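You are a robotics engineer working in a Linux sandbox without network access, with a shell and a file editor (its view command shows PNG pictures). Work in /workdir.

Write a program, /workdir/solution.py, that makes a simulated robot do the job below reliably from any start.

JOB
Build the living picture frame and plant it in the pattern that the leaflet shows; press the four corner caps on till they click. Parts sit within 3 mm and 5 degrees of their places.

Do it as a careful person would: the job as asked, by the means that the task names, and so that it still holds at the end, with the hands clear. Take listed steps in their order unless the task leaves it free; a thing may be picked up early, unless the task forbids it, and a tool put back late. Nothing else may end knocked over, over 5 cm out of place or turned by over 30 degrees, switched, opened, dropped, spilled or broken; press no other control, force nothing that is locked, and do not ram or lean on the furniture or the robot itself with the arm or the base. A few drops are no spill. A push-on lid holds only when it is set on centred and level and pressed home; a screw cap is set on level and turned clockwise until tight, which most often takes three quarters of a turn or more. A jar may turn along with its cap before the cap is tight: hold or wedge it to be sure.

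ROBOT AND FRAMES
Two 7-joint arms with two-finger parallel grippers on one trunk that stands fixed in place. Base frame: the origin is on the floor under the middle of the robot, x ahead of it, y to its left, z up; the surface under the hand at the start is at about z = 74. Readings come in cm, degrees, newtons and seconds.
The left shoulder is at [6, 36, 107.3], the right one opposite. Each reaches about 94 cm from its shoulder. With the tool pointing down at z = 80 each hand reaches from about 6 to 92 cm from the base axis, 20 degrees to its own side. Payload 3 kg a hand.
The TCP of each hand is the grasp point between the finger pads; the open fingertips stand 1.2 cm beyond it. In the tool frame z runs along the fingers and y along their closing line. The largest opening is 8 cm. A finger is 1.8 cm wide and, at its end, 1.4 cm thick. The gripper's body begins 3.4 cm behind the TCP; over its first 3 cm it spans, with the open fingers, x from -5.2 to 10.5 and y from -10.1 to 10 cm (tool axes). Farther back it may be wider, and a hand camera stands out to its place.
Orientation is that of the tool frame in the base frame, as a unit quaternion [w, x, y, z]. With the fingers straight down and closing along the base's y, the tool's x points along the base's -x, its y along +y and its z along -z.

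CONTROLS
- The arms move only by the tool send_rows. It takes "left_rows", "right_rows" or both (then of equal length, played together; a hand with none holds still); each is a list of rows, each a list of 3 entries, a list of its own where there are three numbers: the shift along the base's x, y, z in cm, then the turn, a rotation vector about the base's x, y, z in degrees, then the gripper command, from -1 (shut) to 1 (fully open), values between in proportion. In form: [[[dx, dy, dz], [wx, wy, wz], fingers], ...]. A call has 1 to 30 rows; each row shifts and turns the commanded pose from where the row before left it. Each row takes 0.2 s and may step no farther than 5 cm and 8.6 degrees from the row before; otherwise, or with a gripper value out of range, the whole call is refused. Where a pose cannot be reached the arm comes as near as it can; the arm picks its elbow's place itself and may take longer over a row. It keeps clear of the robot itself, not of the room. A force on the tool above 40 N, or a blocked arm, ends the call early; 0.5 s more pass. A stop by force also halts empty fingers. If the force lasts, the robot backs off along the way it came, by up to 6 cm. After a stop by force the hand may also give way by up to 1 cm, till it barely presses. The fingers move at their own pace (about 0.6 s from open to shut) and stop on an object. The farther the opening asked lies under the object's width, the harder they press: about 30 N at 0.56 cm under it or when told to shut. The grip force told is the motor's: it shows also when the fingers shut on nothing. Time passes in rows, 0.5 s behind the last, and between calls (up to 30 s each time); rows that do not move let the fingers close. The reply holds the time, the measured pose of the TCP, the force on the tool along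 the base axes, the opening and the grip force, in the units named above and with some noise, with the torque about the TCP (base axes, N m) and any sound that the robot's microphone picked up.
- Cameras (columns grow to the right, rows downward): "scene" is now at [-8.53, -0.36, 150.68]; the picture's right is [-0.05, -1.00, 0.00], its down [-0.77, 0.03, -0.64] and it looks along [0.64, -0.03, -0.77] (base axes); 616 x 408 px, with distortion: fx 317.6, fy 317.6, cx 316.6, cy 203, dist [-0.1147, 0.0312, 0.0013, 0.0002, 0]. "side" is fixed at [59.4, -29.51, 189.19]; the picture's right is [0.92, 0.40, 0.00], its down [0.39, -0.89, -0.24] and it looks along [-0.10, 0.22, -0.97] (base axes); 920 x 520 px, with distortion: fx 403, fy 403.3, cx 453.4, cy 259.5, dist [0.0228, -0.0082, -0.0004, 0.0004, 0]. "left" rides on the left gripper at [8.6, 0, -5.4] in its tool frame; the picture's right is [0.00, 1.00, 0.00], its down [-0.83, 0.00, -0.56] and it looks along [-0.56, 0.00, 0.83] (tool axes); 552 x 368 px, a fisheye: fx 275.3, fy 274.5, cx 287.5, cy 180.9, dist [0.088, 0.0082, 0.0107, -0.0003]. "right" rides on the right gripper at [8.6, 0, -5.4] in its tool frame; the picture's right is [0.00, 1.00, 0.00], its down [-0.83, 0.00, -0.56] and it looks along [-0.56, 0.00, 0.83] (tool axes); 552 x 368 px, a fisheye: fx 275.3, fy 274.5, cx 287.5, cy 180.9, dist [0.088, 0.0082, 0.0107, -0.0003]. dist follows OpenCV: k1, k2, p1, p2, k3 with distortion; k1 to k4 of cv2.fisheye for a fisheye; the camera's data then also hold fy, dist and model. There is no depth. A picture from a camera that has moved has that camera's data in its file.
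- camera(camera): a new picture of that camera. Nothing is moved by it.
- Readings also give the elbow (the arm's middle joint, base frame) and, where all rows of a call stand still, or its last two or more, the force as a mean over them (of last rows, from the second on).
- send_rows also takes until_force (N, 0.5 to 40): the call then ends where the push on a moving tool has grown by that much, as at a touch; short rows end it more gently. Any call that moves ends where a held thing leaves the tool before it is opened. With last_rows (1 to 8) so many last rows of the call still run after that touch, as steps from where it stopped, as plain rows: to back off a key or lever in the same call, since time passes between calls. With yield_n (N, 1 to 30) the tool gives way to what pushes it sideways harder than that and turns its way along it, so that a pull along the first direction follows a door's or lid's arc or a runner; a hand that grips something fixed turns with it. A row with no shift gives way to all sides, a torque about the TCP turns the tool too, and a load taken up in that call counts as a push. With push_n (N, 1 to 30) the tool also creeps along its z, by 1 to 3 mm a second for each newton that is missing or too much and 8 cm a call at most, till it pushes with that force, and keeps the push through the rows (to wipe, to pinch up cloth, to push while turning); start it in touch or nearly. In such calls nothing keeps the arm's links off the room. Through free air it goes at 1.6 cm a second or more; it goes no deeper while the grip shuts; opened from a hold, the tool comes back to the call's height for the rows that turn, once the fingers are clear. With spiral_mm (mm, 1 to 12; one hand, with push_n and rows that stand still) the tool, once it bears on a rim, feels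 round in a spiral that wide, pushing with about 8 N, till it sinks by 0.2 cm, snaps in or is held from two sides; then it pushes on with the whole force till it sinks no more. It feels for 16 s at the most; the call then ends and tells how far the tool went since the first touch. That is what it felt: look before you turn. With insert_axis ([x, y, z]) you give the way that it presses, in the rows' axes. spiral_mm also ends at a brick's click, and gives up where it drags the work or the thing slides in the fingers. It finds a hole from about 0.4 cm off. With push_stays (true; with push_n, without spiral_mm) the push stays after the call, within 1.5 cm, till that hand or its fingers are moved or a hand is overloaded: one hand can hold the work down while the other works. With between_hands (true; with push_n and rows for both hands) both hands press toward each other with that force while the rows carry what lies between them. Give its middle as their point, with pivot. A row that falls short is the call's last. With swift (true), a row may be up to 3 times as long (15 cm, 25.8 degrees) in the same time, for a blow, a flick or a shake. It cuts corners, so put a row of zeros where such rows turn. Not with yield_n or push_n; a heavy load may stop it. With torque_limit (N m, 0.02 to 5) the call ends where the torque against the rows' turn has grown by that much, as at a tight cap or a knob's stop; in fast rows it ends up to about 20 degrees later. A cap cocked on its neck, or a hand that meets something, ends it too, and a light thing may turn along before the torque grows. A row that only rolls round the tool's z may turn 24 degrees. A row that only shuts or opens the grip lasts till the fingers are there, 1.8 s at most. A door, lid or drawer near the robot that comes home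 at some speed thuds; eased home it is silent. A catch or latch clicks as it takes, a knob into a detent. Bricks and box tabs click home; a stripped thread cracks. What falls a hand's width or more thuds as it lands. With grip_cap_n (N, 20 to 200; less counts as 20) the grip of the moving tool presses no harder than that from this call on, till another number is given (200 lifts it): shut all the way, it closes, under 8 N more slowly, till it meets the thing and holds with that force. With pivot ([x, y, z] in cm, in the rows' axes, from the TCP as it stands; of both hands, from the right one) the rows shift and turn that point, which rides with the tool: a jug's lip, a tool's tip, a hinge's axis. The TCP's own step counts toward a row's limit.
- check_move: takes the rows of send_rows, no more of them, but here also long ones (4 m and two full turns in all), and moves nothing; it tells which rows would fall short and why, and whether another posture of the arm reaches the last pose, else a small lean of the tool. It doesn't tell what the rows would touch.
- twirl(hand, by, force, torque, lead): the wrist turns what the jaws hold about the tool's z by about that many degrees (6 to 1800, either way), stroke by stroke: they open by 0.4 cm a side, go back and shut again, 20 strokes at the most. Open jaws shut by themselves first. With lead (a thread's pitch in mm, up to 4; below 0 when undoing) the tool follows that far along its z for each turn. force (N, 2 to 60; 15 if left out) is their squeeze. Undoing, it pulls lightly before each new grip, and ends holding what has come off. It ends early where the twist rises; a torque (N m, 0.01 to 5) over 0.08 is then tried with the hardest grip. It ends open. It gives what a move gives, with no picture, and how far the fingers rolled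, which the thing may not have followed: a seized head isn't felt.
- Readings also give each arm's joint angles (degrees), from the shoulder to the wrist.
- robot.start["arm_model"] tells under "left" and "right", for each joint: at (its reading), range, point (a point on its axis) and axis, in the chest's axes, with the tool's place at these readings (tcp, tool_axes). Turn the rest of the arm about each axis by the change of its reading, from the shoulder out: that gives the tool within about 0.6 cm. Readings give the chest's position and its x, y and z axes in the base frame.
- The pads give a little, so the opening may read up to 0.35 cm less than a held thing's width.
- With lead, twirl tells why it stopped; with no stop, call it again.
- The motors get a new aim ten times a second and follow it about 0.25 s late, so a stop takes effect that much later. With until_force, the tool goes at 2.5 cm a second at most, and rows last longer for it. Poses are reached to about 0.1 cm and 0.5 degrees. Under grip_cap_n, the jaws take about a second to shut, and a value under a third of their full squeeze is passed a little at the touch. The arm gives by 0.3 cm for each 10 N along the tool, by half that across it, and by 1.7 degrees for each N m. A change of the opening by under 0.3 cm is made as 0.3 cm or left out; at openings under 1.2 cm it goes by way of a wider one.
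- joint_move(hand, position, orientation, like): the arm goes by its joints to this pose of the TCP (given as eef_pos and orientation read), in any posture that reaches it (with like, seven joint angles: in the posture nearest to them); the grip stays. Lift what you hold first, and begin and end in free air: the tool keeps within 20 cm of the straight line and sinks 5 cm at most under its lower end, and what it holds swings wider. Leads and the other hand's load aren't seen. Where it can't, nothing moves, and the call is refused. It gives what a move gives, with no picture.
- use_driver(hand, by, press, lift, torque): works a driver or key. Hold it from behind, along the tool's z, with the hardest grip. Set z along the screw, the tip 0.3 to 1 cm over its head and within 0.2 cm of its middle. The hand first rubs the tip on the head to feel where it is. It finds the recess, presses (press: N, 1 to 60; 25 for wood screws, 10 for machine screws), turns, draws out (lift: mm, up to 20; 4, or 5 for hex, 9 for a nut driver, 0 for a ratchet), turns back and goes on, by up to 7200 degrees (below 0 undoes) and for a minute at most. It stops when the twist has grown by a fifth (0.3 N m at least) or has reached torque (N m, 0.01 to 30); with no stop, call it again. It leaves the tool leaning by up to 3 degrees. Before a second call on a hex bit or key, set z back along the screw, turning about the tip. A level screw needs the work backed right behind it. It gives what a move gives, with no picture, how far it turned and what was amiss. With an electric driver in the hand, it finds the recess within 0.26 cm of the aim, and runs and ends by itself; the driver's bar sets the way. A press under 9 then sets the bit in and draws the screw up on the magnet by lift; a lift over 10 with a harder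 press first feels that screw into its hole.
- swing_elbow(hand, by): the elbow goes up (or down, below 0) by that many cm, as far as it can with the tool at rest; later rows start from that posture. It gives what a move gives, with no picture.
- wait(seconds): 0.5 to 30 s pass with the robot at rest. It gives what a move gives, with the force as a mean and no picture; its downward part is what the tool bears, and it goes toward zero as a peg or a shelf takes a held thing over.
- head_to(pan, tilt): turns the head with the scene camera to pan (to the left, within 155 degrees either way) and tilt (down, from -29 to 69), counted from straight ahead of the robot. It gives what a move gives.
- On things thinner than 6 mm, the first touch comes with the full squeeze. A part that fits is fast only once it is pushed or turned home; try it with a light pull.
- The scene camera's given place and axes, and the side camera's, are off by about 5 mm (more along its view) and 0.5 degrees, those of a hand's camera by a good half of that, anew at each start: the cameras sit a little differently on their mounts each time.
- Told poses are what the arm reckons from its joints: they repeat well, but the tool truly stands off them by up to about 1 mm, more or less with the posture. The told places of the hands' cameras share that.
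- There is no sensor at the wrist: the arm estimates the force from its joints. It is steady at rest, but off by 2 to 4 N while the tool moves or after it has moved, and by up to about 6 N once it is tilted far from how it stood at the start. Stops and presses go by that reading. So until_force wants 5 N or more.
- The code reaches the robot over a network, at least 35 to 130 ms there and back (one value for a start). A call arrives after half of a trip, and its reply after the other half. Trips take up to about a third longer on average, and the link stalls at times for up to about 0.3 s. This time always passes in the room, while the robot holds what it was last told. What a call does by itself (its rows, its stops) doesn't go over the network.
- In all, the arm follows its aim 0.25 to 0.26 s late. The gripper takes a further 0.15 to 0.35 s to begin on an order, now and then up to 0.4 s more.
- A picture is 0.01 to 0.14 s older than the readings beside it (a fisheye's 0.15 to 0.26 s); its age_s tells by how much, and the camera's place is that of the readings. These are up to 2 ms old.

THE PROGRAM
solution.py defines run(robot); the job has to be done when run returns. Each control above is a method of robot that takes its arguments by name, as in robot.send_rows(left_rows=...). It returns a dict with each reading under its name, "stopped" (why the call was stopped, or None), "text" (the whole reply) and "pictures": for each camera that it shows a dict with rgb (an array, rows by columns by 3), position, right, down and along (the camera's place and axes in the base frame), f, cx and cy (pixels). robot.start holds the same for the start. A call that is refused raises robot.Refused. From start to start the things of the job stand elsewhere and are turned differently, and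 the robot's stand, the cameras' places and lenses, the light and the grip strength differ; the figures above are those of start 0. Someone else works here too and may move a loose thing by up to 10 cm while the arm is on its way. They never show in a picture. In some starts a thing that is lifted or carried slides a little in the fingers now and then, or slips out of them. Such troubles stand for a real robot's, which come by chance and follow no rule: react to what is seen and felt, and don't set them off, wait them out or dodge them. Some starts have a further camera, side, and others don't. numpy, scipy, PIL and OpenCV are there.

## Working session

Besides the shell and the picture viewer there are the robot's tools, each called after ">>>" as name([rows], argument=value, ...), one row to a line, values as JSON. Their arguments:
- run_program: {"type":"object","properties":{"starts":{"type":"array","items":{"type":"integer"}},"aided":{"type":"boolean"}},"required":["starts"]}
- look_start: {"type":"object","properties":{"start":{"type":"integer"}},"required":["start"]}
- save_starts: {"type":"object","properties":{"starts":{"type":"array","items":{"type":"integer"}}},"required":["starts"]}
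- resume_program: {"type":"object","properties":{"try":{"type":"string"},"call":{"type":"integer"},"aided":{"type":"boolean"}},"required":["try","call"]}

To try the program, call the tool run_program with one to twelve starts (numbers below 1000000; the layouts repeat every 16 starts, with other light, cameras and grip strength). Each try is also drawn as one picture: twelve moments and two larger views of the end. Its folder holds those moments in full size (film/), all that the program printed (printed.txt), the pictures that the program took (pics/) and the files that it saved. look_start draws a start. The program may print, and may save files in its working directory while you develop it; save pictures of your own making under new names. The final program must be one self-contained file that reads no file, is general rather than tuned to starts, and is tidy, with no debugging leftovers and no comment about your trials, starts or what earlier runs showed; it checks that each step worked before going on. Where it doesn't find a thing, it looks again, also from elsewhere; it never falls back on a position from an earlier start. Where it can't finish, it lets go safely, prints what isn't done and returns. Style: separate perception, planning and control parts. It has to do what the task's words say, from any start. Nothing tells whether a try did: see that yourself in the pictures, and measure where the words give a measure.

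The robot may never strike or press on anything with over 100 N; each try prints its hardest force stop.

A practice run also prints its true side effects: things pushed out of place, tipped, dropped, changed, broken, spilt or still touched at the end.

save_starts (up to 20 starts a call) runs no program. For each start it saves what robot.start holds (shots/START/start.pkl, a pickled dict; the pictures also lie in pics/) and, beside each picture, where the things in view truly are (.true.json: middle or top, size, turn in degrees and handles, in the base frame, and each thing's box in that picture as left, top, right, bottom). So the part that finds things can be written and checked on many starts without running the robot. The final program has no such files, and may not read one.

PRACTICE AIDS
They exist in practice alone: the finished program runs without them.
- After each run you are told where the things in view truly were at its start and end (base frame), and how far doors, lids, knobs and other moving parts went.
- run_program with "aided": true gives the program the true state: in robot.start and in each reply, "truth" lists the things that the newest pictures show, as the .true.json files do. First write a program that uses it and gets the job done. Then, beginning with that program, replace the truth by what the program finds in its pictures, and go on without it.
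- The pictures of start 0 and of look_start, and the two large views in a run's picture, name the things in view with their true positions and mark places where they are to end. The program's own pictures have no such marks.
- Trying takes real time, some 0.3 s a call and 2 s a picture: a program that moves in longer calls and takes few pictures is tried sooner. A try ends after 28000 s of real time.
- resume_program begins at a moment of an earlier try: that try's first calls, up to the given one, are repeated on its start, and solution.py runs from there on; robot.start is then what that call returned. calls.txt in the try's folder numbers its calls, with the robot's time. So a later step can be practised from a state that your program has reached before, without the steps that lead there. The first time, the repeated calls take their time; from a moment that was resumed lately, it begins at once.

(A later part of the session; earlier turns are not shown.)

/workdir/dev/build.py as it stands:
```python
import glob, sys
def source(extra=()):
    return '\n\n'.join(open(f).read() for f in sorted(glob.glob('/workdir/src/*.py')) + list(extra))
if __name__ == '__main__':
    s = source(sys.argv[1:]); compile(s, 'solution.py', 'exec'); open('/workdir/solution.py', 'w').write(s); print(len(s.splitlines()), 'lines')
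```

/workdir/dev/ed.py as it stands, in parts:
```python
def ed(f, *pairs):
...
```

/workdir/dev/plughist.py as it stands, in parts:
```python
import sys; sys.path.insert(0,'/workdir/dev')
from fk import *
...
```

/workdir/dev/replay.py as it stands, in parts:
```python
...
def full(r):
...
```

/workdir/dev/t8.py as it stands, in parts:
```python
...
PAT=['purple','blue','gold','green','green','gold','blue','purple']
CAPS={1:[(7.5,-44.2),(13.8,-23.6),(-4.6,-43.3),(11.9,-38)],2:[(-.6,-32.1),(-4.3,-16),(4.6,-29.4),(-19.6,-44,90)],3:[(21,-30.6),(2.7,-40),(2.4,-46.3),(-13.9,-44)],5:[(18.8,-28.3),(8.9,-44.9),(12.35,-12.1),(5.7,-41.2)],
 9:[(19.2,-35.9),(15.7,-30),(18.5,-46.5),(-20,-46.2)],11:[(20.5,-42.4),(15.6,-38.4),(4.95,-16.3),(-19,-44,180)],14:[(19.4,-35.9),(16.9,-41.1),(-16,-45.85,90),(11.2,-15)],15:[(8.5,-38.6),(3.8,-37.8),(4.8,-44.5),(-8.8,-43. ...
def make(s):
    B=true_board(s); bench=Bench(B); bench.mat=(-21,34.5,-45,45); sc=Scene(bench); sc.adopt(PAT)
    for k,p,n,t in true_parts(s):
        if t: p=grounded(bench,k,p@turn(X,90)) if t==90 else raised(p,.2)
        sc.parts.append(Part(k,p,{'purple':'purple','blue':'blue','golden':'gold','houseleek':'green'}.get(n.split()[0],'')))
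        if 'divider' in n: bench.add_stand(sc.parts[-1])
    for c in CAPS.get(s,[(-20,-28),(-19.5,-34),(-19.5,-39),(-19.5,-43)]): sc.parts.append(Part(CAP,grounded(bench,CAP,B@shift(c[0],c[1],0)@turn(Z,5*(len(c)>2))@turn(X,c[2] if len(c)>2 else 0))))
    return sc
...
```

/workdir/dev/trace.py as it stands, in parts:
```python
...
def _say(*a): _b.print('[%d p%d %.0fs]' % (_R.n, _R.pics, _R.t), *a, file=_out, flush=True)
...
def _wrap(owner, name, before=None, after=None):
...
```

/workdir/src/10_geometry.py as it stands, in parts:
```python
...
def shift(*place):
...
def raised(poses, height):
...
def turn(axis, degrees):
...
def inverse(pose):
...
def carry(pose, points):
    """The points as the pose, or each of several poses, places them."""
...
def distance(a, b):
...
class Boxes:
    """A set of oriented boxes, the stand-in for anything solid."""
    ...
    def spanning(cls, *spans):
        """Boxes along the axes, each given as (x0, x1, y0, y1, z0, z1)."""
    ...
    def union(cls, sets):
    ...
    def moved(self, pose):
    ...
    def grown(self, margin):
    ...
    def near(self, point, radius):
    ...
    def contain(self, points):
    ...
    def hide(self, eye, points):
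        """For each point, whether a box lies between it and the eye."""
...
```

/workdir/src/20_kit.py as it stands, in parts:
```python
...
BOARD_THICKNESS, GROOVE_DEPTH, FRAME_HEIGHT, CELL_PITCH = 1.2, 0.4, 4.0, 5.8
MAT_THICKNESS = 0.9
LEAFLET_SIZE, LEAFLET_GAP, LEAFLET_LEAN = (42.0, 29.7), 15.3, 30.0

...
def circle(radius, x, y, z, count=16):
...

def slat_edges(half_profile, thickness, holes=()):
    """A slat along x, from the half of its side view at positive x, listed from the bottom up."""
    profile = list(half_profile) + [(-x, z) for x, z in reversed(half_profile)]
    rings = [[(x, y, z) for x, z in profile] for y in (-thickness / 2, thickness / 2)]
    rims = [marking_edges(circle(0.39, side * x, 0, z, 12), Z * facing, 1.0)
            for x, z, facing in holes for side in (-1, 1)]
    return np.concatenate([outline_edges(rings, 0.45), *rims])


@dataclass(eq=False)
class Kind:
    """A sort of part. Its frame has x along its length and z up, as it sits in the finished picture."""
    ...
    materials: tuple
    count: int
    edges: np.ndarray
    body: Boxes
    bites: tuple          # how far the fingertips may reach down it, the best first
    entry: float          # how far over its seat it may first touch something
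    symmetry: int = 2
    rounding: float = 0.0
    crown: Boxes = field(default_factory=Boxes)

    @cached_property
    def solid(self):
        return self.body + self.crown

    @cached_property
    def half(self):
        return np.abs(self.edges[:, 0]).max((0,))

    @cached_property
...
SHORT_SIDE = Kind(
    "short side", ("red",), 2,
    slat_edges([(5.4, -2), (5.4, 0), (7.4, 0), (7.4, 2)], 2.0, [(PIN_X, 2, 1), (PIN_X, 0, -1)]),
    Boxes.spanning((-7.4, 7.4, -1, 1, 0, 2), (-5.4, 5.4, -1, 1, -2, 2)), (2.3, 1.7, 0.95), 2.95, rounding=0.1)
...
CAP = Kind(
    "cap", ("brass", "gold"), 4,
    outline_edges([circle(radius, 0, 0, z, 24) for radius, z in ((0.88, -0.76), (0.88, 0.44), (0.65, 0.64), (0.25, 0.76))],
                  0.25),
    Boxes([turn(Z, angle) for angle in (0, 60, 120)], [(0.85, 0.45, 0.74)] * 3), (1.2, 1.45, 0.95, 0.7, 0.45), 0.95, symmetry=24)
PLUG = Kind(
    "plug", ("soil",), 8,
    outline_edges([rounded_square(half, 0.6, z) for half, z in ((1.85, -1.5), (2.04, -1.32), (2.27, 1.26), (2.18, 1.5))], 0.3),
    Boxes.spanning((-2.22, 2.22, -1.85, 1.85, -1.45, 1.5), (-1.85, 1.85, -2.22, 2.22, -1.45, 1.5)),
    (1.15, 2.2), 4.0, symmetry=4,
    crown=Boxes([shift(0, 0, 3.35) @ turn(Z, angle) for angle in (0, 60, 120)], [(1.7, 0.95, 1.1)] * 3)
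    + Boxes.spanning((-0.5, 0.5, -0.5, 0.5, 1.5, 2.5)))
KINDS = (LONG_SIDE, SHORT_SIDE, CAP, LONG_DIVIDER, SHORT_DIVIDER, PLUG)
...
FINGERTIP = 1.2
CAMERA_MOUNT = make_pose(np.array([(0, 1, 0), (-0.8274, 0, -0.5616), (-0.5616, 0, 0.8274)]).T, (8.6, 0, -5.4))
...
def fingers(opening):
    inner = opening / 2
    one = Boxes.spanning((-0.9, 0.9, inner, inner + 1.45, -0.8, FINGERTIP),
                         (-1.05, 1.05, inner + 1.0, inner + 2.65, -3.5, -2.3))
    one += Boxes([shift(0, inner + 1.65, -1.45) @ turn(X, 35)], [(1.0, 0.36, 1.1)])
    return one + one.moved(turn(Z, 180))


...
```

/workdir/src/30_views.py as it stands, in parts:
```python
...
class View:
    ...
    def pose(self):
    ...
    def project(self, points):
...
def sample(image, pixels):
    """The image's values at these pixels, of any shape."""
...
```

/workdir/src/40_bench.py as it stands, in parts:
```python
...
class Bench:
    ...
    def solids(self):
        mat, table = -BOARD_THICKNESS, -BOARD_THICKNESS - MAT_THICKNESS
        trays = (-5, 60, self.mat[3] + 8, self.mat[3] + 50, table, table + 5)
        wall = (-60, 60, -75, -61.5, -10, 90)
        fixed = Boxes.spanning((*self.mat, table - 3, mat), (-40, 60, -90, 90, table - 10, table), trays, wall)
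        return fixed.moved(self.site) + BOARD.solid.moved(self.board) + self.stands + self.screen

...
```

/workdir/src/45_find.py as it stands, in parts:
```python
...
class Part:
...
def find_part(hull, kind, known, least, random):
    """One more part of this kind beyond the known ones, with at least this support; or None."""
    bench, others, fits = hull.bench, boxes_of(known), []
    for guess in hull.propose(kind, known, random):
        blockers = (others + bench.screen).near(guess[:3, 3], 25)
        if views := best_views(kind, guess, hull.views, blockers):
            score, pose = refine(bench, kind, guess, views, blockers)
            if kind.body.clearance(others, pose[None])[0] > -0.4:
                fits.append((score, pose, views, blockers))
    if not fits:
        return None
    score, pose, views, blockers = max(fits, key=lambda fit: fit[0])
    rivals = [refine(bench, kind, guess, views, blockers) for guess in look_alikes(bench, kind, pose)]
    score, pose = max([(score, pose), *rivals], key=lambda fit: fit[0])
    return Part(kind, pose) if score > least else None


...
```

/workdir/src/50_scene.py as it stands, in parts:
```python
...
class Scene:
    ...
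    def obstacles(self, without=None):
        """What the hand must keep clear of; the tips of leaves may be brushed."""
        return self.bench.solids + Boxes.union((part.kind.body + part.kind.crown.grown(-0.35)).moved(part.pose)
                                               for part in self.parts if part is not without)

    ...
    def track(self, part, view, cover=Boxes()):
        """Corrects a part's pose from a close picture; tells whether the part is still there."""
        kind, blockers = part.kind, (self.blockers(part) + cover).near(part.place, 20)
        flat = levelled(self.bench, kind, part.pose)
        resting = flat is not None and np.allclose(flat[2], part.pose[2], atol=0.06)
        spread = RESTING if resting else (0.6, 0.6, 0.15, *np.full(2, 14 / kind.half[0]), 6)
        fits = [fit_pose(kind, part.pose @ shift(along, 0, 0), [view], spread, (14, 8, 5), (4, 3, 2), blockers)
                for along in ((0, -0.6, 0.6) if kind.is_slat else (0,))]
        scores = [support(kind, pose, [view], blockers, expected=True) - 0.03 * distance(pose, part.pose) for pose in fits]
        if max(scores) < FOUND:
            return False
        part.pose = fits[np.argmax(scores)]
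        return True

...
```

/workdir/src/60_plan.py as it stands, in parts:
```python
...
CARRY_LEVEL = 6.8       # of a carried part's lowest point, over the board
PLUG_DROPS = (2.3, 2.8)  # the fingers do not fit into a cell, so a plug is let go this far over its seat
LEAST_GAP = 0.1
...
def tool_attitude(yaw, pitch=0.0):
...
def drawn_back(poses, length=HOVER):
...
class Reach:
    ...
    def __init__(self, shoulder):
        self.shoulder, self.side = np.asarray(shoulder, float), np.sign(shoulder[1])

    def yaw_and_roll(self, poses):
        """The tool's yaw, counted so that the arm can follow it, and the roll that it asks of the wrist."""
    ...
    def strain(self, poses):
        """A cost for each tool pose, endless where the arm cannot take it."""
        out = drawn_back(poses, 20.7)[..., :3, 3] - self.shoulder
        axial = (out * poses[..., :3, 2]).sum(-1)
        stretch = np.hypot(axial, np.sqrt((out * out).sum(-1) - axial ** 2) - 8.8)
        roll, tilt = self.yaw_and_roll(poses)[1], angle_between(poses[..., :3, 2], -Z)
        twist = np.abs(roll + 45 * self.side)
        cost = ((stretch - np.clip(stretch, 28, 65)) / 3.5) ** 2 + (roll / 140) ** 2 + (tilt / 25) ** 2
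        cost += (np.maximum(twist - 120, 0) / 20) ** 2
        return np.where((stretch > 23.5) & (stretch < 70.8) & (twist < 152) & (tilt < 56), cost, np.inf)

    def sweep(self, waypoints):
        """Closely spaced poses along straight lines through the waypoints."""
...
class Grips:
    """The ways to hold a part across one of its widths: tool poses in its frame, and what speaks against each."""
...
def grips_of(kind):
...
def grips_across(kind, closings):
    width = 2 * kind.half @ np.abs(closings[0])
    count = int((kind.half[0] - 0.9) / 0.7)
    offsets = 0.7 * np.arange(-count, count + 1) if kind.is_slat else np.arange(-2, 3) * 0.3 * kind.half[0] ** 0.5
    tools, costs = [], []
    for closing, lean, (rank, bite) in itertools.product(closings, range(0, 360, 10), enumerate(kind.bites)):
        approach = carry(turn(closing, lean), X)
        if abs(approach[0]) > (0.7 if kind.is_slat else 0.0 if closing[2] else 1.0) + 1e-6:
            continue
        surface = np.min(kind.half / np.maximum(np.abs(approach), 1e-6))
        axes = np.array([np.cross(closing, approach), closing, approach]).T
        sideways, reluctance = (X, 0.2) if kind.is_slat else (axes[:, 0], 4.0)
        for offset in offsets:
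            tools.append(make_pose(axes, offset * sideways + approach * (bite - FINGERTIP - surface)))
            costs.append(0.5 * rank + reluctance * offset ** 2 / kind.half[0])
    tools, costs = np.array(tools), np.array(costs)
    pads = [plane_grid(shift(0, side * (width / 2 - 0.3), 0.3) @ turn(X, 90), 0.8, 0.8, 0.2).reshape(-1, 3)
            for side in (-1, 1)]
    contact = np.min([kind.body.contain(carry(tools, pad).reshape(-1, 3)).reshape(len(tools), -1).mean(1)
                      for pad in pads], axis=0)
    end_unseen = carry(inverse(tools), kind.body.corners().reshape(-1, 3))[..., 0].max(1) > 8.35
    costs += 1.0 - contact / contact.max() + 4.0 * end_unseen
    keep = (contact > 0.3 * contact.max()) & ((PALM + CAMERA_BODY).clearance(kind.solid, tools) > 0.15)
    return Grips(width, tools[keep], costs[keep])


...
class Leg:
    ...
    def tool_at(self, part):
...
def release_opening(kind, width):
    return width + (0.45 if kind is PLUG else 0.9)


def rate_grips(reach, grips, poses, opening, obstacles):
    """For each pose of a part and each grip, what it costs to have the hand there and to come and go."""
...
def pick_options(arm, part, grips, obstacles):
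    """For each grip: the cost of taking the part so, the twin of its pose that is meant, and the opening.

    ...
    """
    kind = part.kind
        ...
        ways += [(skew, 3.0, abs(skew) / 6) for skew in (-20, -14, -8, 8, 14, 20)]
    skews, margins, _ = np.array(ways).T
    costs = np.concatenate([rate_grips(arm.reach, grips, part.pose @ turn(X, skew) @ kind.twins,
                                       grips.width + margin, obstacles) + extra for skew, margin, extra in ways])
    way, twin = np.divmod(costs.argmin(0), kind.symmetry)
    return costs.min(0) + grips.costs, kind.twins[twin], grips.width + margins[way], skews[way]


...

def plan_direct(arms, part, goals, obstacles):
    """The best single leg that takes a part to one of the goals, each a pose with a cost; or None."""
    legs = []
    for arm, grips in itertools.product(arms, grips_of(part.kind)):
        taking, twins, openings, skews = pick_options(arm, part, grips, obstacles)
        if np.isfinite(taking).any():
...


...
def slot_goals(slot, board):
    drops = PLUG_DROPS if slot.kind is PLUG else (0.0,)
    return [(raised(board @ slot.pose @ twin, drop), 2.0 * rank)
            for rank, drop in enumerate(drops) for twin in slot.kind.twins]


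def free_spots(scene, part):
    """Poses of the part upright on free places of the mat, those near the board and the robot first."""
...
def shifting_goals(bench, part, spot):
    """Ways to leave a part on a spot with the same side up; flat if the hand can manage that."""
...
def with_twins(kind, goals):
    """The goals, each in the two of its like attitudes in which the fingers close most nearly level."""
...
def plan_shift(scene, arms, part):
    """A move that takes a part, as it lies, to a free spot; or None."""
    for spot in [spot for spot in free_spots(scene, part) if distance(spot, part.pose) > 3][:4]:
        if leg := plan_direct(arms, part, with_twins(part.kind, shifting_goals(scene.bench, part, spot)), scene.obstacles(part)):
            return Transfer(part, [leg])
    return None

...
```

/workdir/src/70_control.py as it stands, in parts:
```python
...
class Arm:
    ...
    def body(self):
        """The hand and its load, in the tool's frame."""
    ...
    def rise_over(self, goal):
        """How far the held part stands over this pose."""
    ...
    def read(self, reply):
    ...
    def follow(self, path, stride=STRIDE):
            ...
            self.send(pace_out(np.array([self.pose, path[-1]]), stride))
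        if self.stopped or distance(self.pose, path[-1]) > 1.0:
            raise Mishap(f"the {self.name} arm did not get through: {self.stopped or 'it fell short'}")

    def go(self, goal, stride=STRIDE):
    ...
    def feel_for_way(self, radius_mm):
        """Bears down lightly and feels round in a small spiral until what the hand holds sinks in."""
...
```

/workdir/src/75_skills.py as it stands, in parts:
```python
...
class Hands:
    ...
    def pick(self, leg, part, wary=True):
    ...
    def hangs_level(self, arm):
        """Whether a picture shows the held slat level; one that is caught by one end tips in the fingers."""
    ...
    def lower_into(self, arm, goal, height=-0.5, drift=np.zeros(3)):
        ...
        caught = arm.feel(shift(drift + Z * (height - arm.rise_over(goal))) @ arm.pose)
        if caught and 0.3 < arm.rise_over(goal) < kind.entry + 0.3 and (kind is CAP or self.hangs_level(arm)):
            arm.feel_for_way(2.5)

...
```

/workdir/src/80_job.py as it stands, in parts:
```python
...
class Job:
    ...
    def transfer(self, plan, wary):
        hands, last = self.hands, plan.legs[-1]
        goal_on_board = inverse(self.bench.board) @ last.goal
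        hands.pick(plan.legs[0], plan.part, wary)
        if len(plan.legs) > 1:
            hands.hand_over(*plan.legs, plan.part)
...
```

View /tmp/pv.png

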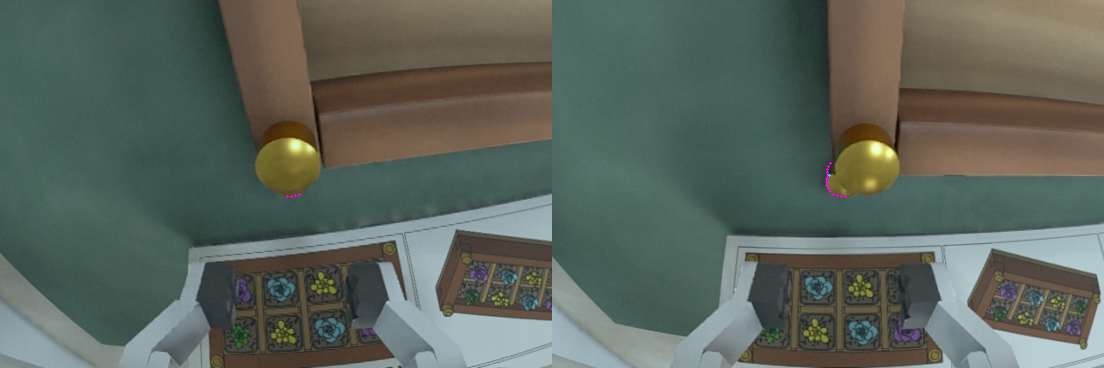

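```bash
cd /workdir; cat dev/ed.py; cat > /tmp/e.py <<'E'
import sys; sys.path.insert(0,'/workdir/dev')
from ed import *
ed('20_kit', '''    one += Boxes([shift(0, inner + 1.65, -1.45) @ turn(X, 35)], [(1.0, 0.36, 1.1)])''',
 '''    one += Boxes([shift(0, inner + 1.56, -0.72) @ turn(X, 19.4)], [(0.95, 0.5, 1.85)])''')
ed('20_kit', '''    crown: Boxes = field(default_factory=Boxes)
''', '''    crown: Boxes = field(default_factory=Boxes)
    bearing: Boxes = None  # where flat pads get a hold on it, if that is not all of its body
''')
ed('20_kit', '''    Boxes([turn(Z, angle) for angle in (0, 60, 120)], [(0.85, 0.45, 0.74)] * 3), (1.2, 1.45, 0.95, 0.7, 0.45), 0.95, symmetry=24)''',
'''    round_block(0.85, -0.74, 0.74), (1.2, 1.4, 0.95), 0.95, symmetry=24,
    bearing=Boxes.spanning((-0.12, 0.12, -0.9, 0.9, -0.76, 0.44), (-0.25, 0.25, -0.25, 0.25, -0.76, 0.76)))''')
ed('20_kit', '''    (1.15, 2.2), 4.0, symmetry=4,
    crown=Boxes([shift(0, 0, 3.35) @ turn(Z, angle) for angle in (0, 60, 120)], [(1.7, 0.95, 1.1)] * 3)
    + Boxes.spanning((-0.5, 0.5, -0.5, 0.5, 1.5, 2.5)))''',
'''    (0.9, 2.2), 4.0, symmetry=4,
    crown=Boxes.spanning((-0.5, 0.5, -0.5, 0.5, 1.5, 2.5)) + round_block(1.85, 2.2, 3.4) + round_block(1.35, 3.0, 4.45))''')
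ed('20_kit', '''def slat_edges(''', '''def round_block(radius, bottom, top):
    return Boxes.union(Boxes.spanning((-radius, radius, -0.55 * radius, 0.55 * radius, bottom, top)).moved(turn(Z, angle))
                       for angle in (0, 60, 120))


def slat_edges(''')
ed('40_bench', "wall = (-60, 60, -75, -61.5, -10, 90)", "wall = (-60, 60, -80, self.mat[2] - WALL_GAP, -10, 90)")
ed('20_kit', "MAT_THICKNESS = 0.9\n", "MAT_THICKNESS, WALL_GAP = 0.9, 14.7\n")
ed('50_scene', '''        """What the hand must keep clear of; the tips of leaves may be brushed."""
        return self.bench.solids + Boxes.union((part.kind.body + part.kind.crown.grown(-0.35)).moved(part.pose)
                                               for part in self.parts if part is not without)''',
'''        """What the hand must keep clear of. The leaves of a plug may be brushed as long as it is not planted."""
        loose = self.loose
        return self.bench.solids + Boxes.union(
            (part.kind.body + part.kind.crown.grown(-0.35 * (part in loose))).moved(part.pose)
            for part in self.parts if part is not without)''')
ed('60_plan', "PLUG_DROPS = (2.3, 2.8)  # the fingers do not fit into a cell, so a plug is let go this far over its seat",
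 "PLUG_DROPS = (2.5, 2.9, 3.3)  # the fingers fit neither into a cell nor between plants: a plug is let go from here")
ed('60_plan', "2.0 * rank)\n            for rank, drop", "0.6 * rank)\n            for rank, drop")
ed('60_plan', "return width + (0.45 if kind is PLUG else 0.9)", "return width + (0.3 if kind is PLUG else 0.9)")
ed('60_plan', '''        self.shoulder, self.side = np.asarray(shoulder, float), np.sign(shoulder[1])
''', '''        self.shoulder, self.side = np.asarray(shoulder, float), np.sign(shoulder[1])
        self.setbacks = []      # tool poses that did not work out
''')
ed('60_plan', '''        cost += (np.maximum(twist - 120, 0) / 20) ** 2
''', '''        cost += (np.maximum(twist - 120, 0) / 20) ** 2
        for setback in self.setbacks:
            cost += 2 * np.exp(-np.square((poses - setback)[..., :3, :] / (0.4, 0.4, 0.4, 2.0)).sum((-2, -1)))
''')
ed('60_plan', "contact = np.min([kind.body.contain(", "contact = np.min([(kind.bearing or kind.body).contain(")
ed('60_plan', '''@dataclass(eq=False)
class Leg:''', '''def shoulder_grips():
    """Ways to lift a cap that barely shows over the mat's edge, with the lowest corner of the pads."""
    leans = np.arange(-40, 41, 5)
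    heights = MAT_THICKNESS + LEAST_GAP + 0.04 + 0.15 * np.abs(np.sin(np.radians(leans))) - CAP.half[2]
    tools = [shift(0, 0, height) @ tool_attitude(0, lean) @ shift(0.75 * np.sign(lean), 0, -FINGERTIP)
             for lean, height in zip(leans, heights)]
    return Grips(2 * CAP.half[1], np.array(tools), np.full(len(tools), 5.0))


@dataclass(eq=False)
class Leg:''')
ed('60_plan', '''    skews, margins, _ = np.array(ways).T
    costs = np.concatenate([rate_grips(arm.reach, grips, part.pose @ turn(X, skew) @ kind.twins,
                                       grips.width + margin, obstacles) + extra for skew, margin, extra in ways])
''', '''    skews, margins, _ = np.array(ways).T
    eyes = (drawn_back((part.pose @ kind.twins)[:, None] @ grips.tools) @ CAMERA_MOUNT)[..., :3, 3]
    unseen = 3.0 * obstacles.near(part.place, 15).hide(part.place, eyes.reshape(-1, 3)).reshape(eyes.shape[:2])
    costs = np.concatenate([rate_grips(arm.reach, grips, part.pose @ turn(X, skew) @ kind.twins,
                                       grips.width + margin, obstacles) + extra + unseen for skew, margin, extra in ways])
''')
ed('60_plan', '''def plan_direct(arms, part, goals, obstacles):
    """The best single leg that takes a part to one of the goals, each a pose with a cost; or None."""
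    legs = []
    for arm, grips in itertools.product(arms, grips_of(part.kind)):''', '''def plan_direct(arms, part, goals, obstacles, makeshifts=()):
    """The best single leg that takes a part to one of the goals, each a pose with a cost; or None."""
    legs = []
    for arm, grips in itertools.product(arms, [*grips_of(part.kind), *makeshifts]):''')
ed('60_plan', '''    for spot in [spot for spot in free_spots(scene, part) if distance(spot, part.pose) > 3][:4]:
        if leg := plan_direct(arms, part, with_twins(part.kind, shifting_goals(scene.bench, part, spot)), scene.obstacles(part)):
''', '''    makeshifts = [shoulder_grips()] if part.kind is CAP else []
    for spot in [spot for spot in free_spots(scene, part) if distance(spot, part.pose) > 3][:4]:
        goals = with_twins(part.kind, shifting_goals(scene.bench, part, spot))
        if leg := plan_direct(arms, part, goals, scene.obstacles(part), makeshifts):
''')
ed('70_control', '''        if self.stopped or distance(self.pose, path[-1]) > 1.0:
''', '''        if self.stopped or distance(self.pose, path[-1]) > 1.0:
            self.reach.setbacks.append(path[-1])
''')
ed('80_job', '''        hands.pick(plan.legs[0], plan.part, wary)
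''', '''        try:
            hands.pick(first, plan.part, wary)
        except Mishap:
            first.arm.reach.setbacks.append(first_tool)
            raise
''')
ed('80_job', '''        hands, last = self.hands, plan.legs[-1]
        goal_on_board = inverse(self.bench.board) @ last.goal
''', '''        hands, first, last = self.hands, plan.legs[0], plan.legs[-1]
        first_tool, goal_on_board = first.tool_at(plan.part), inverse(self.bench.board) @ last.goal
''')
ed('75_skills', '''        if caught and 0.3 < arm.rise_over(goal) < kind.entry + 0.3 and (kind is CAP or self.hangs_level(arm)):
            arm.feel_for_way(2.5)''', '''        on_rim = caught and 0.3 < arm.rise_over(goal) < kind.entry + 0.3 and "snap" not in arm.heard
        if on_rim and (kind is CAP or self.hangs_level(arm)):
            arm.feel_for_way(2.5)''')
ed('45_find', '''    return Part(kind, pose) if score > least else None
''', '''    return Part(kind, right_way_up(kind, pose, views)) if score > least else None


def right_way_up(kind, pose, views):
    """A standing cap has much the same outline either way up; the dark hole in its foot tells which it is."""
    if kind is not CAP or abs(pose[2, 2]) < 0.8:
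        return pose
    upright = pose if pose[2, 2] > 0 else pose @ turn(X, 180)
    return upright @ turn(X, 180 * (hole_contrast(upright, views) < 0.6))


def hole_contrast(upright, views):
    """The brightness in the middle of a cap's upper end, over that of the ring round it."""
    middle, ring = (np.array([sample(view.sharp, view.project(carry(upright, circle(radius, 0, 0, 0.74)))).mean(1)
                              for view in views]) for radius in (0.1, 0.6))
    return np.median(middle.mean(1) / np.percentile(ring, 25, axis=1))
''')
ed('50_scene', "        part.pose = fits[np.argmax(scores)]\n        return True", "        part.pose = right_way_up(kind, fits[np.argmax(scores)], [view])\n        return True")
E
python3 /tmp/e.py; cat >> dev/trace.py <<'E'
_wrap(_G, 'hole_contrast', after=lambda r, *a: _say('  hole %.2f' % r))
E
python3 - <<'E'
import re
s=open('/workdir/dev/t8.py').read()
s=s.replace("(-19.6,-44,90)]","(-19.6,-44)]").replace("(-19,-44,180)","(-22.2,-43)").replace("(-16,-45.85,90)","(-16,-46.06,90)").replace("(18.5,-46.5),(-20,-46.2)","(18.5,-46.4),(-19.9,-45.95)").replace("turn(Z,5*(len(c)>2))","turn(Z,0)")
s=s.replace("if t: p=grounded","if t and k is SHORT_SIDE and t<45: p=raised(p,.2)\n        elif t: p=grounded")
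open('/workdir/dev/t8.py','w').write(s)
E
(python3 dev/t8.py q 9 14 0 1 2 3 4 5 > /tmp/a.txt 2>&1 &  python3 dev/t8.py q 15 6 7 8 10 11 12 13 > /tmp/b.txt 2>&1; wait); cat /tmp/a.txt /tmp/b.txt | cut -c1-200
```

```text
def ed(f, *pairs):
    p='/workdir/'+f; s=open(p).read()
    for a,b in zip(pairs[::2],pairs[1::2]):
        assert s.count(a)==1,(f,s.count(a),a[:80]); s=s.replace(a,b)
    open(p,'w').write(s)
def between(f,a,b,new):
    p='/workdir/'+f; s=open(p).read(); assert s.count(a)==1,(f,s.count(a),a); i=s.index(a); j=s.index(b,i+1) if b else len(s)
    open(p,'w').write(s[:i]+new+s[j:])
9 cap at x 6.4, y 12.2 r c7.4 o4.0 k0 g[-0.7, 0.0, 1.2] yaw -0>45 tilt 30>30 1.5s
9 cap at x -6.4, y 12.2 r c6.4 o4.0 k0 g[-0.4, 0.0, 1.2] yaw 0>45 tilt 20>20 0.5s
9 STUCK cap at x -6.4, y -12.2 of the board 7.0s
9 moves 8 13.6s
14 short side at x 0.0, y -12.3 r c11.6 o6.2 k0 g[4.2, 1.2, 0.0] yaw 9>90 tilt 0>45 l c0.0 o4.2 k0 g[-3.0, 0.0, 0.9] yaw -181>0 tilt 90>10 1.9s
14 stage cap[ 59.  -16.5] r c9.6 o4.0 k0 g[0.0, 0.8, 0.4] yaw 90>-90 tilt 10>50 3.7s
14 moves 21 18.5s
0 moves 20 26.3s
1 moves 20 20.0s
2 moves 20 26.7s
3 short side at x 0.0, y -12.3 r c11.6 o6.2 k0 g[4.2, 1.2, 0.0] yaw 2>90 tilt 0>45 l c0.0 o4.2 k0 g[-3.0, 0.0, 0.9] yaw -188>0 tilt 90>10 2.1s
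3 moves 20 21.4s
4 moves 20 32.3s
5 moves 20 20.0s
15 short side at x 0.0, y -12.3 r c6.6 o5.0 k20 g[-1.4, 0.0, 0.9] yaw -94>0 tilt 20>0 0.2s
15 purple plug at x -2.9, y -8.7 l c6.5 o6.7 k0 g[-0.0, -0.9, 1.5] yaw 43>0 tilt 30>30 0.1s
15 moves 20 16.5s
6 moves 20 27.9s
7 moves 20 21.7s
8 moves 20 29.2s
10 moves 20 21.7s
11 moves 20 25.7s
12 moves 20 25.6s
13 moves 20 27.5sTraceback (most recent call last):
  File "/tmp/e.py", line 3, in <module>
    ed('20_kit', '''    one += Boxes([shift(0, inner + 1.65, -1.45) @ turn(X, 35)], [(1.0, 0.36, 1.1)])''',
    ~~^^^^^^^^^^^^^^^^^^^^^^^^^^^^^^^^^^^^^^^^^^^^^^^^^^^^^^^^^^^^^^^^^^^^^^^^^^^^^^^^^^^^^^^^^^^^^^^^^^^^^
     '''    one += Boxes([shift(0, inner + 1.56, -0.72) @ turn(X, 19.4)], [(0.95, 0.5, 1.85)])''')
     ^^^^^^^^^^^^^^^^^^^^^^^^^^^^^^^^^^^^^^^^^^^^^^^^^^^^^^^^^^^^^^^^^^^^^^^^^^^^^^^^^^^^^^^^^^^^^
  File "/workdir/dev/ed.py", line 2, in ed
    p='/workdir/'+f; s=open(p).read()
                       ~~~~^^^
FileNotFoundError: [Errno 2] No such file or directory: '/workdir/20_kit'
```

```bash
cd /workdir; sed -i "s#p='/workdir/'+f;#p='/workdir/'+(f if '/' in f else 'src/'+f+'.py');#" dev/ed.py; python3 /tmp/e.py && (python3 dev/t8.py q 9 14 0 1 2 3 4 5 > /tmp/a.txt 2>&1 &  python3 dev/t8.py q 15 6 7 8 10 11 12 13 > /tmp/b.txt 2>&1; wait); cat /tmp/a.txt /tmp/b.txt | cut -c1-200
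```

```text
9 cap at x 6.4, y 12.2 r c8.4 o4.0 k0 g[0.0, 0.0, 1.0] yaw 0>30 tilt 30>30 1.1s
9 cap at x -6.4, y 12.2 r c7.5 o4.0 k0 g[0.0, 0.0, 1.0] yaw 0>45 tilt 30>30 0.4s
9 stage cap[ 64.  -16.5] r c10.1 o4.0 k0 g[0.2, 0.0, 1.7] yaw -0>45 tilt 25>25 5.1s
9 blue plug at x -2.9, y -2.9 l c5.3 o6.7 k0 g[1.0, -0.0, 1.8] yaw 27>0 tilt 30>30 0.1s
9 moves 21 17.9s
14 short side at x 0.0, y -12.3 r c13.1 o6.2 k0 g[2.8, 1.2, 0.0] yaw 9>45 tilt 0>45 l c0.0 o4.2 k0 g[-3.7, 0.0, 0.9] yaw -181>-0 tilt 90>10 1.6s
14 stage cap[ 59.  -16.5] r c2.0 o4.0 k0 g[0.0, 0.9, 0.3] yaw 90>30 tilt 0>0 10.2s
14 stage cap[ 59.  -16.5] r c7.9 o4.0 k0 g[0.0, 0.9, 0.3] yaw 30>180 tilt 20>40 4.0s
14 moves 22 28.9s
0 moves 20 25.4s
1 moves 20 20.1s
2 moves 20 23.8s
3 short side at x 0.0, y -12.3 r c11.6 o6.2 k0 g[4.2, 1.2, 0.0] yaw 2>90 tilt 0>45 l c0.0 o4.2 k0 g[-3.0, 0.0, 0.9] yaw -188>0 tilt 90>10 2.3s
3 moves 20 20.4s
4 moves 20 27.8s
5 moves 20 17.1s
15 short side at x 0.0, y -12.3 r c6.6 o5.0 k20 g[-1.4, 0.0, 0.9] yaw -94>0 tilt 20>0 0.3s
15 gold plug at x 2.9, y -2.9 l c5.5 o6.7 k0 g[1.0, -0.0, 1.8] yaw -21>-0 tilt 30>30 0.2s
15 purple plug at x -2.9, y -8.7 l c5.4 o6.7 k0 g[-0.0, -1.0, 1.8] yaw 43>0 tilt 30>30 0.1s
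15 moves 20 15.3s
6 cap at x 6.4, y 12.2 l c5.0 o4.0 k0 g[-0.0, 0.0, 0.8] yaw -60>-15 tilt 0>0 6.3s
6 moves 20 26.8s
7 moves 20 21.4s
8 moves 20 26.5s
10 moves 20 20.1s
11 moves 20 23.5s
12 moves 20 21.9s
13 cap at x -6.4, y 12.2 r c5.3 o4.0 k0 g[-0.2, -0.1, 1.0] yaw 30>45 tilt 20>20 1.8s
13 moves 20 21.7s
```

```bash
cd /workdir; python3 dev/build.py dev/trace.py; cat dev/replay.py | head -40; timeout 500 python3 dev/replay.py 015_start9 > /tmp/r.txt 2>&1; tail -5 /tmp/r.txt | cut -c1-200;  grep -n "hole\|Error" /tmp/r.txt /tmp/replay/trace.txt | head -20 | cut -c1-150
```

```text
2390 lines
# usage: replay.py RUN  -- runs the present solution.py against a logged run (smoke test); output in /tmp/replay
import sys, os, runpy, numpy as np, cv2
sys.path.insert(0,'/workdir/dev')
from env import read_log
L=read_log('/workdir/runs/'+sys.argv[1])
def full(r):
    for p in (r.get('pictures') or {}).values():
        if p.get('file') and os.path.exists(p['file']): p['rgb']=cv2.imread(p['file'])[:,:,::-1]
    return r
class R:
    class Refused(Exception): pass
    start=full(L[0][2]); n=0
    def __getattr__(s,name):
        def call(**kw):
            R.n+=1
            if R.n>=len(L) or L[R.n][0]!=name: raise SystemExit(f'diverged at {R.n} of {len(L)}: {name}')
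            return full(dict(L[R.n][2]))
        return call
os.makedirs('/tmp/replay',exist_ok=True); os.chdir('/tmp/replay')
runpy.run_path('/workdir/solution.py')['run'](R())
diverged at 82 of 165: send_rows
/tmp/replay/trace.txt:9:[80 p21 119s]   hole 1.51
/tmp/replay/trace.txt:10:[80 p21 119s]   hole 0.96
/tmp/replay/trace.txt:11:[80 p21 119s]   hole 1.73
```

>>> run_program(starts=[41,46,47,38,45,37], aided=true)

```text
start 41: the program ran to its end; ended at 1548 s after 918 calls; force stops 0; side effects: none; picture: runs/020_start41/film.png
truly, at the start (base frame, cm): long frame side middle [70.0, -19.0, 76.9], turned 0.0 degrees; short frame side middle [76.5, -30.0, 76.9], turned 0.0 degrees; long frame side middle [70.0, -24.5, 76.9], turned 0.0 degrees; short frame side middle [81.6, -45.2, 76.8], turned -120.0 degrees; long divider middle [56.5, 0.5, 76.8], turned -90.0 degrees; short divider middle [59.5, -31.0, 76.6], turned 0.0 degrees; short divider middle [59.5, -35.5, 76.6], turned 0.0 degrees; short divider middle [59.5, -40.0, 76.6], turned 0.0 degrees; purple echeveria plug middle [76.1, 21.4, 77.8], turned -153.0 degrees; blue echeveria plug middle [61.8, 44.2, 77.8], turned -93.0 degrees; golden sedum plug middle [83.3, 32.5, 77.9], turned -89.0 degrees; houseleek plug middle [61.5, 22.4, 77.8], turned -90.0 degrees; houseleek plug middle [53.6, 41.7, 77.8], turned -4.0 degrees; golden sedum plug middle [73.2, 37.8, 77.9], turned -37.0 degrees; blue echeveria plug middle [90.1, 40.5, 77.8], turned -153.0 degrees; purple echeveria plug middle [73.8, 47.7, 77.3], turned 83.0 degrees
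truly, at the end (base frame, cm): long frame side middle [65.2, 0.6, 78.1], turned 89.0 degrees; short frame side middle [71.8, 12.8, 78.1], turned -1.0 degrees; long frame side middle [78.1, 0.5, 78.1], turned 89.0 degrees; short frame side middle [71.4, -11.7, 78.1], turned 179.0 degrees; long divider middle [71.6, 0.6, 77.6], turned -91.0 degrees; short divider middle [71.5, -5.2, 77.8], turned -3.0 degrees; short divider middle [71.6, 6.4, 77.8], turned -1.0 degrees; short divider middle [71.6, 0.6, 77.8], turned -1.0 degrees; purple echeveria plug middle [74.7, 9.4, 79.0], turned -91.0 degrees; blue echeveria plug middle [74.6, 3.4, 79.0], turned 179.0 degrees; golden sedum plug middle [74.6, -2.4, 79.1], turned -180.0 degrees; houseleek plug middle [74.3, -8.2, 79.0], turned -91.0 degrees; houseleek plug middle [69.0, 9.4, 79.0], turned -91.0 degrees; golden sedum plug middle [68.8, 3.4, 79.1], turned -91.0 degrees; blue echeveria plug middle [68.8, -2.3, 79.0], turned 179.0 degrees; purple echeveria plug middle [68.6, -8.0, 79.0], turned -1.0 degrees
The frame is built and planted.

start 46: the program ran to its end; ended at 342 s after 209 calls; force stops 0; side effects: lp short0 is still touched; picture: runs/020_start46/film.png
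truly, at the start (base frame, cm): long frame side middle [65.0, -19.0, 76.9], turned 0.0 degrees; short frame side middle [65.5, -47.8, 75.0], turned -171.0 degrees; long frame side middle [65.0, -24.5, 76.9], turned 0.0 degrees; short frame side middle [68.2, -34.5, 76.9], turned -90.0 degrees; long divider middle [51.5, 0.5, 76.8], turned -90.0 degrees; short divider middle [54.5, -31.0, 76.6], turned 0.0 degrees; short divider middle [54.5, -35.5, 76.6], turned 0.0 degrees; short divider middle [54.5, -40.0, 76.6], turned 0.0 degrees; purple echeveria plug middle [67.6, 27.5, 77.8], turned 139.0 degrees; blue echeveria plug middle [75.8, 29.7, 77.8], turned -154.0 degrees; golden sedum plug middle [73.9, 19.4, 77.9], turned 120.0 degrees; houseleek plug middle [73.5, 40.5, 77.8], turned 166.0 degrees; houseleek plug middle [85.0, 27.1, 77.8], turned 126.0 degrees; golden sedum plug middle [49.9, 47.0, 77.6], turned -117.0 degrees; blue echeveria plug middle [83.6, 35.3, 77.8], turned 28.0 degrees; purple echeveria plug middle [80.9, 46.5, 77.6], turned 137.0 degrees
truly, at the end (base frame, cm): long frame side middle [60.5, 0.5, 78.1], turned 90.0 degrees; short frame side middle [36.5, 37.9, 101.7], turned 0.0 degrees; long frame side middle [73.4, 0.5, 78.1], turned 90.0 degrees; short frame side middle [67.1, 12.8, 78.1], turned 180.0 degrees; long divider middle [51.5, 0.5, 76.8], turned -90.0 degrees; short divider middle [54.5, -31.0, 76.6], turned 0.0 degrees; short divider middle [54.5, -35.5, 76.6], turned 0.0 degrees; short divider middle [54.5, -40.0, 76.6], turned 0.0 degrees; purple echeveria plug middle [67.6, 27.5, 77.8], turned 139.0 degrees; blue echeveria plug middle [75.8, 29.7, 77.8], turned -154.0 degrees; golden sedum plug middle [73.9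, 19.4, 77.9], turned 120.0 degrees; houseleek plug middle [73.5, 40.5, 77.8], turned 166.0 degrees; houseleek plug middle [85.0, 27.1, 77.8], turned 126.0 degrees; golden sedum plug middle [49.9, 47.0, 77.6], turned -117.0 degrees; blue echeveria plug middle [83.6, 35.3, 77.8], turned 28.0 degrees; purple echeveria plug middle [80.9, 46.5, 77.6], turned 137.0 degrees
Stopped, because no way was found to put in the short side at x 0.0, y -12.3 of the board. Not in place: short

start 47: the program ran to its end; ended at 1105 s after 678 calls; force stops 0; side effects: none; picture: runs/020_start47/film.png
truly, at the start (base frame, cm): long frame side middle [70.0, -29.0, 76.9], turned 0.0 degrees; short frame side middle [88.7, -40.5, 76.9], turned 8.0 degrees; long frame side middle [70.0, -34.5, 76.9], turned 0.0 degrees; short frame side middle [88.3, -54.1, 76.9], turned -94.0 degrees; long divider middle [56.5, -9.5, 76.8], turned -90.0 degrees; short divider middle [59.5, -41.0, 76.6], turned 0.0 degrees; short divider middle [59.5, -45.5, 76.6], turned 0.0 degrees; short divider middle [59.5, -50.0, 76.6], turned 0.0 degrees; purple echeveria plug middle [87.0, 34.6, 77.8], turned -47.0 degrees; blue echeveria plug middle [53.3, 36.9, 77.5], turned 106.0 degrees; golden sedum plug middle [84.4, 20.8, 77.9], turned 0.0 degrees; houseleek plug middle [61.5, 12.4, 77.8], turned -90.0 degrees; houseleek plug middle [70.5, 34.0, 77.8], turned -136.0 degrees; golden sedum plug middle [81.5, 13.0, 77.9], turned 159.0 degrees; blue echeveria plug middle [72.8, 25.6, 77.8], turned 106.0 degrees; purple echeveria plug middle [83.1, 27.5, 77.8], turned 5.0 degrees
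truly, at the end (base frame, cm): long frame side middle [65.8, -9.3, 78.1], turned 90.0 degrees; short frame side middle [72.3, 2.9, 78.1], turned 0.0 degrees; long frame side middle [78.7, -9.4, 78.1], turned 90.0 degrees; short frame side middle [72.2, -21.6, 78.1], turned 0.0 degrees; long divider middle [72.3, -9.3, 77.6], turned -90.0 degrees; short divider middle [72.3, -9.3, 77.8], turned 0.0 degrees; short divider middle [72.3, -3.5, 77.8], turned 0.0 degrees; short divider middle [72.2, -15.1, 77.8], turned 0.0 degrees; purple echeveria plug middle [69.4, -18.1, 79.0], turned -90.0 degrees; blue echeveria plug middle [69.4, -12.2, 79.0], turned 90.0 degrees; golden sedum plug middle [69.4, -6.4, 79.1], turned -90.0 degrees; houseleek plug middle [75.1, -18.0, 79.0], turned -1.0 degrees; houseleek plug middle [69.4, -0.7, 79.0], turned -91.0 degrees; golden sedum plug middle [75.1, -12.2, 79.1], turned 90.0 degrees; blue echeveria plug middle [75.2, -6.4, 79.0], turned 90.0 degrees; purple echeveria plug middle [75.2, -0.7, 79.0], turned 90.0 degrees
The frame is built and planted.

start 38: the program ran to its end; ended at 999 s after 620 calls; force stops 0; side effects: none; picture: runs/020_start38/film.png
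truly, at the start (base frame, cm): long frame side middle [65.0, -14.0, 76.9], turned 0.0 degrees; short frame side middle [71.5, -25.0, 76.9], turned 0.0 degrees; long frame side middle [65.0, -19.5, 76.9], turned 0.0 degrees; short frame side middle [85.8, -25.4, 76.9], turned 103.0 degrees; long divider middle [51.5, 5.5, 76.8], turned -90.0 degrees; short divider middle [54.5, -26.0, 76.6], turned 0.0 degrees; short divider middle [54.5, -30.5, 76.6], turned 0.0 degrees; short divider middle [54.5, -35.0, 76.6], turned 0.0 degrees; purple echeveria plug middle [74.3, 23.5, 77.8], turned -117.0 degrees; blue echeveria plug middle [50.7, 49.4, 77.8], turned -30.0 degrees; golden sedum plug middle [73.0, 33.9, 77.9], turned -126.0 degrees; houseleek plug middle [56.5, 27.4, 77.8], turned -90.0 degrees; houseleek plug middle [63.7, 47.2, 77.8], turned -172.0 degrees; golden sedum plug middle [83.1, 44.3, 77.9], turned -18.0 degrees; blue echeveria plug middle [84.3, 31.7, 77.8], turned 42.0 degrees; purple echeveria plug middle [72.5, 44.7, 77.8], turned 93.0 degrees
truly, at the end (base frame, cm): long frame side middle [60.8, 5.7, 78.1], turned 90.0 degrees; short frame side middle [67.2, 17.9, 78.1], turned 0.0 degrees; long frame side middle [73.7, 5.7, 78.1], turned 90.0 degrees; short frame side middle [67.2, -6.6, 78.1], turned 0.0 degrees; long divider middle [67.2, 5.7, 77.6], turned -90.0 degrees; short divider middle [67.2, -0.1, 77.8], turned 0.0 degrees; short divider middle [67.3, 5.7, 77.8], turned 0.0 degrees; short divider middle [67.3, 11.5, 77.8], turned 0.0 degrees; purple echeveria plug middle [64.3, -3.0, 79.0], turned 90.0 degrees; blue echeveria plug middle [70.1, 8.5, 79.0], turned -91.0 degrees; golden sedum plug middle [70.1, 2.7, 79.1],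 turned 180.0 degrees; houseleek plug middle [64.4, 14.3, 79.0], turned -90.0 degrees; houseleek plug middle [70.1, -3.0, 79.0], turned 89.0 degrees; golden sedum plug middle [64.4, 8.6, 79.1], turned 0.0 degrees; blue echeveria plug middle [64.4, 2.8, 79.0], turned 90.0 degrees; purple echeveria plug middle [70.2, 14.4, 79.0], turned 89.0 degrees
The frame is built and planted.

start 45: the program ran to its end; ended at 938 s after 627 calls; force stops 0; side effects: none; picture: runs/020_start45/film.png
truly, at the start (base frame, cm): long frame side middle [50.0, -19.0, 76.9], turned 0.0 degrees; short frame side middle [56.5, -30.0, 76.9], turned 0.0 degrees; long frame side middle [50.0, -24.5, 76.9], turned 0.0 degrees; short frame side middle [67.9, -36.0, 76.9], turned 0.0 degrees; long divider middle [36.5, 0.5, 76.8], turned -90.0 degrees; short divider middle [39.5, -31.0, 76.6], turned 0.0 degrees; short divider middle [39.5, -35.5, 76.6], turned 0.0 degrees; short divider middle [39.5, -40.0, 76.6], turned 0.0 degrees; purple echeveria plug middle [51.7, 47.8, 77.3], turned -85.0 degrees; blue echeveria plug middle [34.9, 43.4, 77.8], turned 23.0 degrees; golden sedum plug middle [72.9, 26.9, 77.9], turned -171.0 degrees; houseleek plug middle [41.5, 22.4, 77.8], turned -90.0 degrees; houseleek plug middle [69.4, 35.1, 77.8], turned 122.0 degrees; golden sedum plug middle [44.2, 41.8, 77.9], turned 166.0 degrees; blue echeveria plug middle [64.4, 43.9, 77.8], turned 1.0 degrees; purple echeveria plug middle [53.4, 23.8, 77.8], turned -60.0 degrees
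truly, at the end (base frame, cm): long frame side middle [45.8, 0.6, 78.1], turned 90.0 degrees; short frame side middle [52.3, -11.7, 78.1], turned 0.0 degrees; long frame side middle [58.7, 0.6, 78.1], turned 90.0 degrees; short frame side middle [52.2, 12.8, 78.1], turned 0.0 degrees; long divider middle [52.2, 0.6, 77.6], turned -90.0 degrees; short divider middle [52.2, 0.6, 77.8], turned 0.0 degrees; short divider middle [52.2, -5.2, 77.8], turned 0.0 degrees; short divider middle [52.2, 6.4, 77.8], turned 1.0 degrees; purple echeveria plug middle [49.3, -8.2, 79.0], turned 90.0 degrees; blue echeveria plug middle [49.4, -2.4, 79.0], turned -90.0 degrees; golden sedum plug middle [49.4, 3.4, 79.1], turned -179.0 degrees; houseleek plug middle [55.1, -8.2, 79.0], turned -180.0 degrees; houseleek plug middle [49.4, 9.2, 79.0], turned 90.0 degrees; golden sedum plug middle [55.1, -2.4, 79.1], turned 90.0 degrees; blue echeveria plug middle [55.2, 3.4, 79.0], turned -89.0 degrees; purple echeveria plug middle [55.1, 9.4, 79.0], turned -89.0 degrees
The frame is built and planted.

start 37: the program ran to its end; ended at 1003 s after 655 calls; force stops 0; side effects: none; picture: runs/020_start37/film.png
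truly, at the start (base frame, cm): long frame side middle [60.0, -14.0, 76.9], turned 0.0 degrees; short frame side middle [66.5, -25.0, 76.9], turned 0.0 degrees; long frame side middle [60.0, -19.5, 76.9], turned 0.0 degrees; short frame side middle [66.5, -30.2, 76.9], turned 0.0 degrees; long divider middle [46.5, 5.5, 76.8], turned -90.0 degrees; short divider middle [49.5, -26.0, 76.6], turned 0.0 degrees; short divider middle [49.5, -30.5, 76.6], turned 0.0 degrees; short divider middle [49.5, -35.0, 76.6], turned 0.0 degrees; purple echeveria plug middle [68.8, 26.7, 77.8], turned -98.0 degrees; blue echeveria plug middle [45.4, 51.9, 77.5], turned 142.0 degrees; golden sedum plug middle [57.1, 52.6, 77.5], turned -57.0 degrees; houseleek plug middle [61.7, 29.1, 77.8], turned 3.0 degrees; houseleek plug middle [79.5, 35.7, 77.8], turned 67.0 degrees; golden sedum plug middle [67.1, 43.7, 77.9], turned 17.0 degrees; blue echeveria plug middle [69.8, 52.2, 77.5], turned -110.0 degrees; purple echeveria plug middle [64.2, 36.2, 77.8], turned -3.0 degrees
truly, at the end (base frame, cm): long frame side middle [55.6, 5.4, 78.1], turned 90.0 degrees; short frame side middle [62.1, 17.6, 78.1], turned 0.0 degrees; long frame side middle [68.5, 5.3, 78.1], turned 90.0 degrees; short frame side middle [62.1, -6.9, 78.1], turned 0.0 degrees; long divider middle [62.1, 5.4, 77.6], turned -90.0 degrees; short divider middle [62.1, -0.4, 77.8], turned 0.0 degrees; short divider middle [62.1, 11.2, 77.8], turned 0.0 degrees; short divider middle [62.1, 5.4, 77.8], turned 0.0 degrees; purple echeveria plug middle [59.2, -3.4, 79.0], turned -90.0 degrees; blue echeveria plug middle [65.1, 8.4, 79.0], turned 1.0 degrees; golden sedum plug middle [59.2, 8.2, 79.1], turned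 180.0 degrees; houseleek plug middle [65.0, -3.4, 79.0], turned -90.0 degrees; houseleek plug middle [59.3, 14.0, 79.0], turned 90.0 degrees; golden sedum plug middle [65.1, 2.3, 79.1], turned -90.0 degrees; blue echeveria plug middle [59.1, 2.5, 79.0], turned 90.0 degrees; purple echeveria plug middle [64.9, 14.1, 79.0], turned 91.0 degrees
The frame is built and planted.
```

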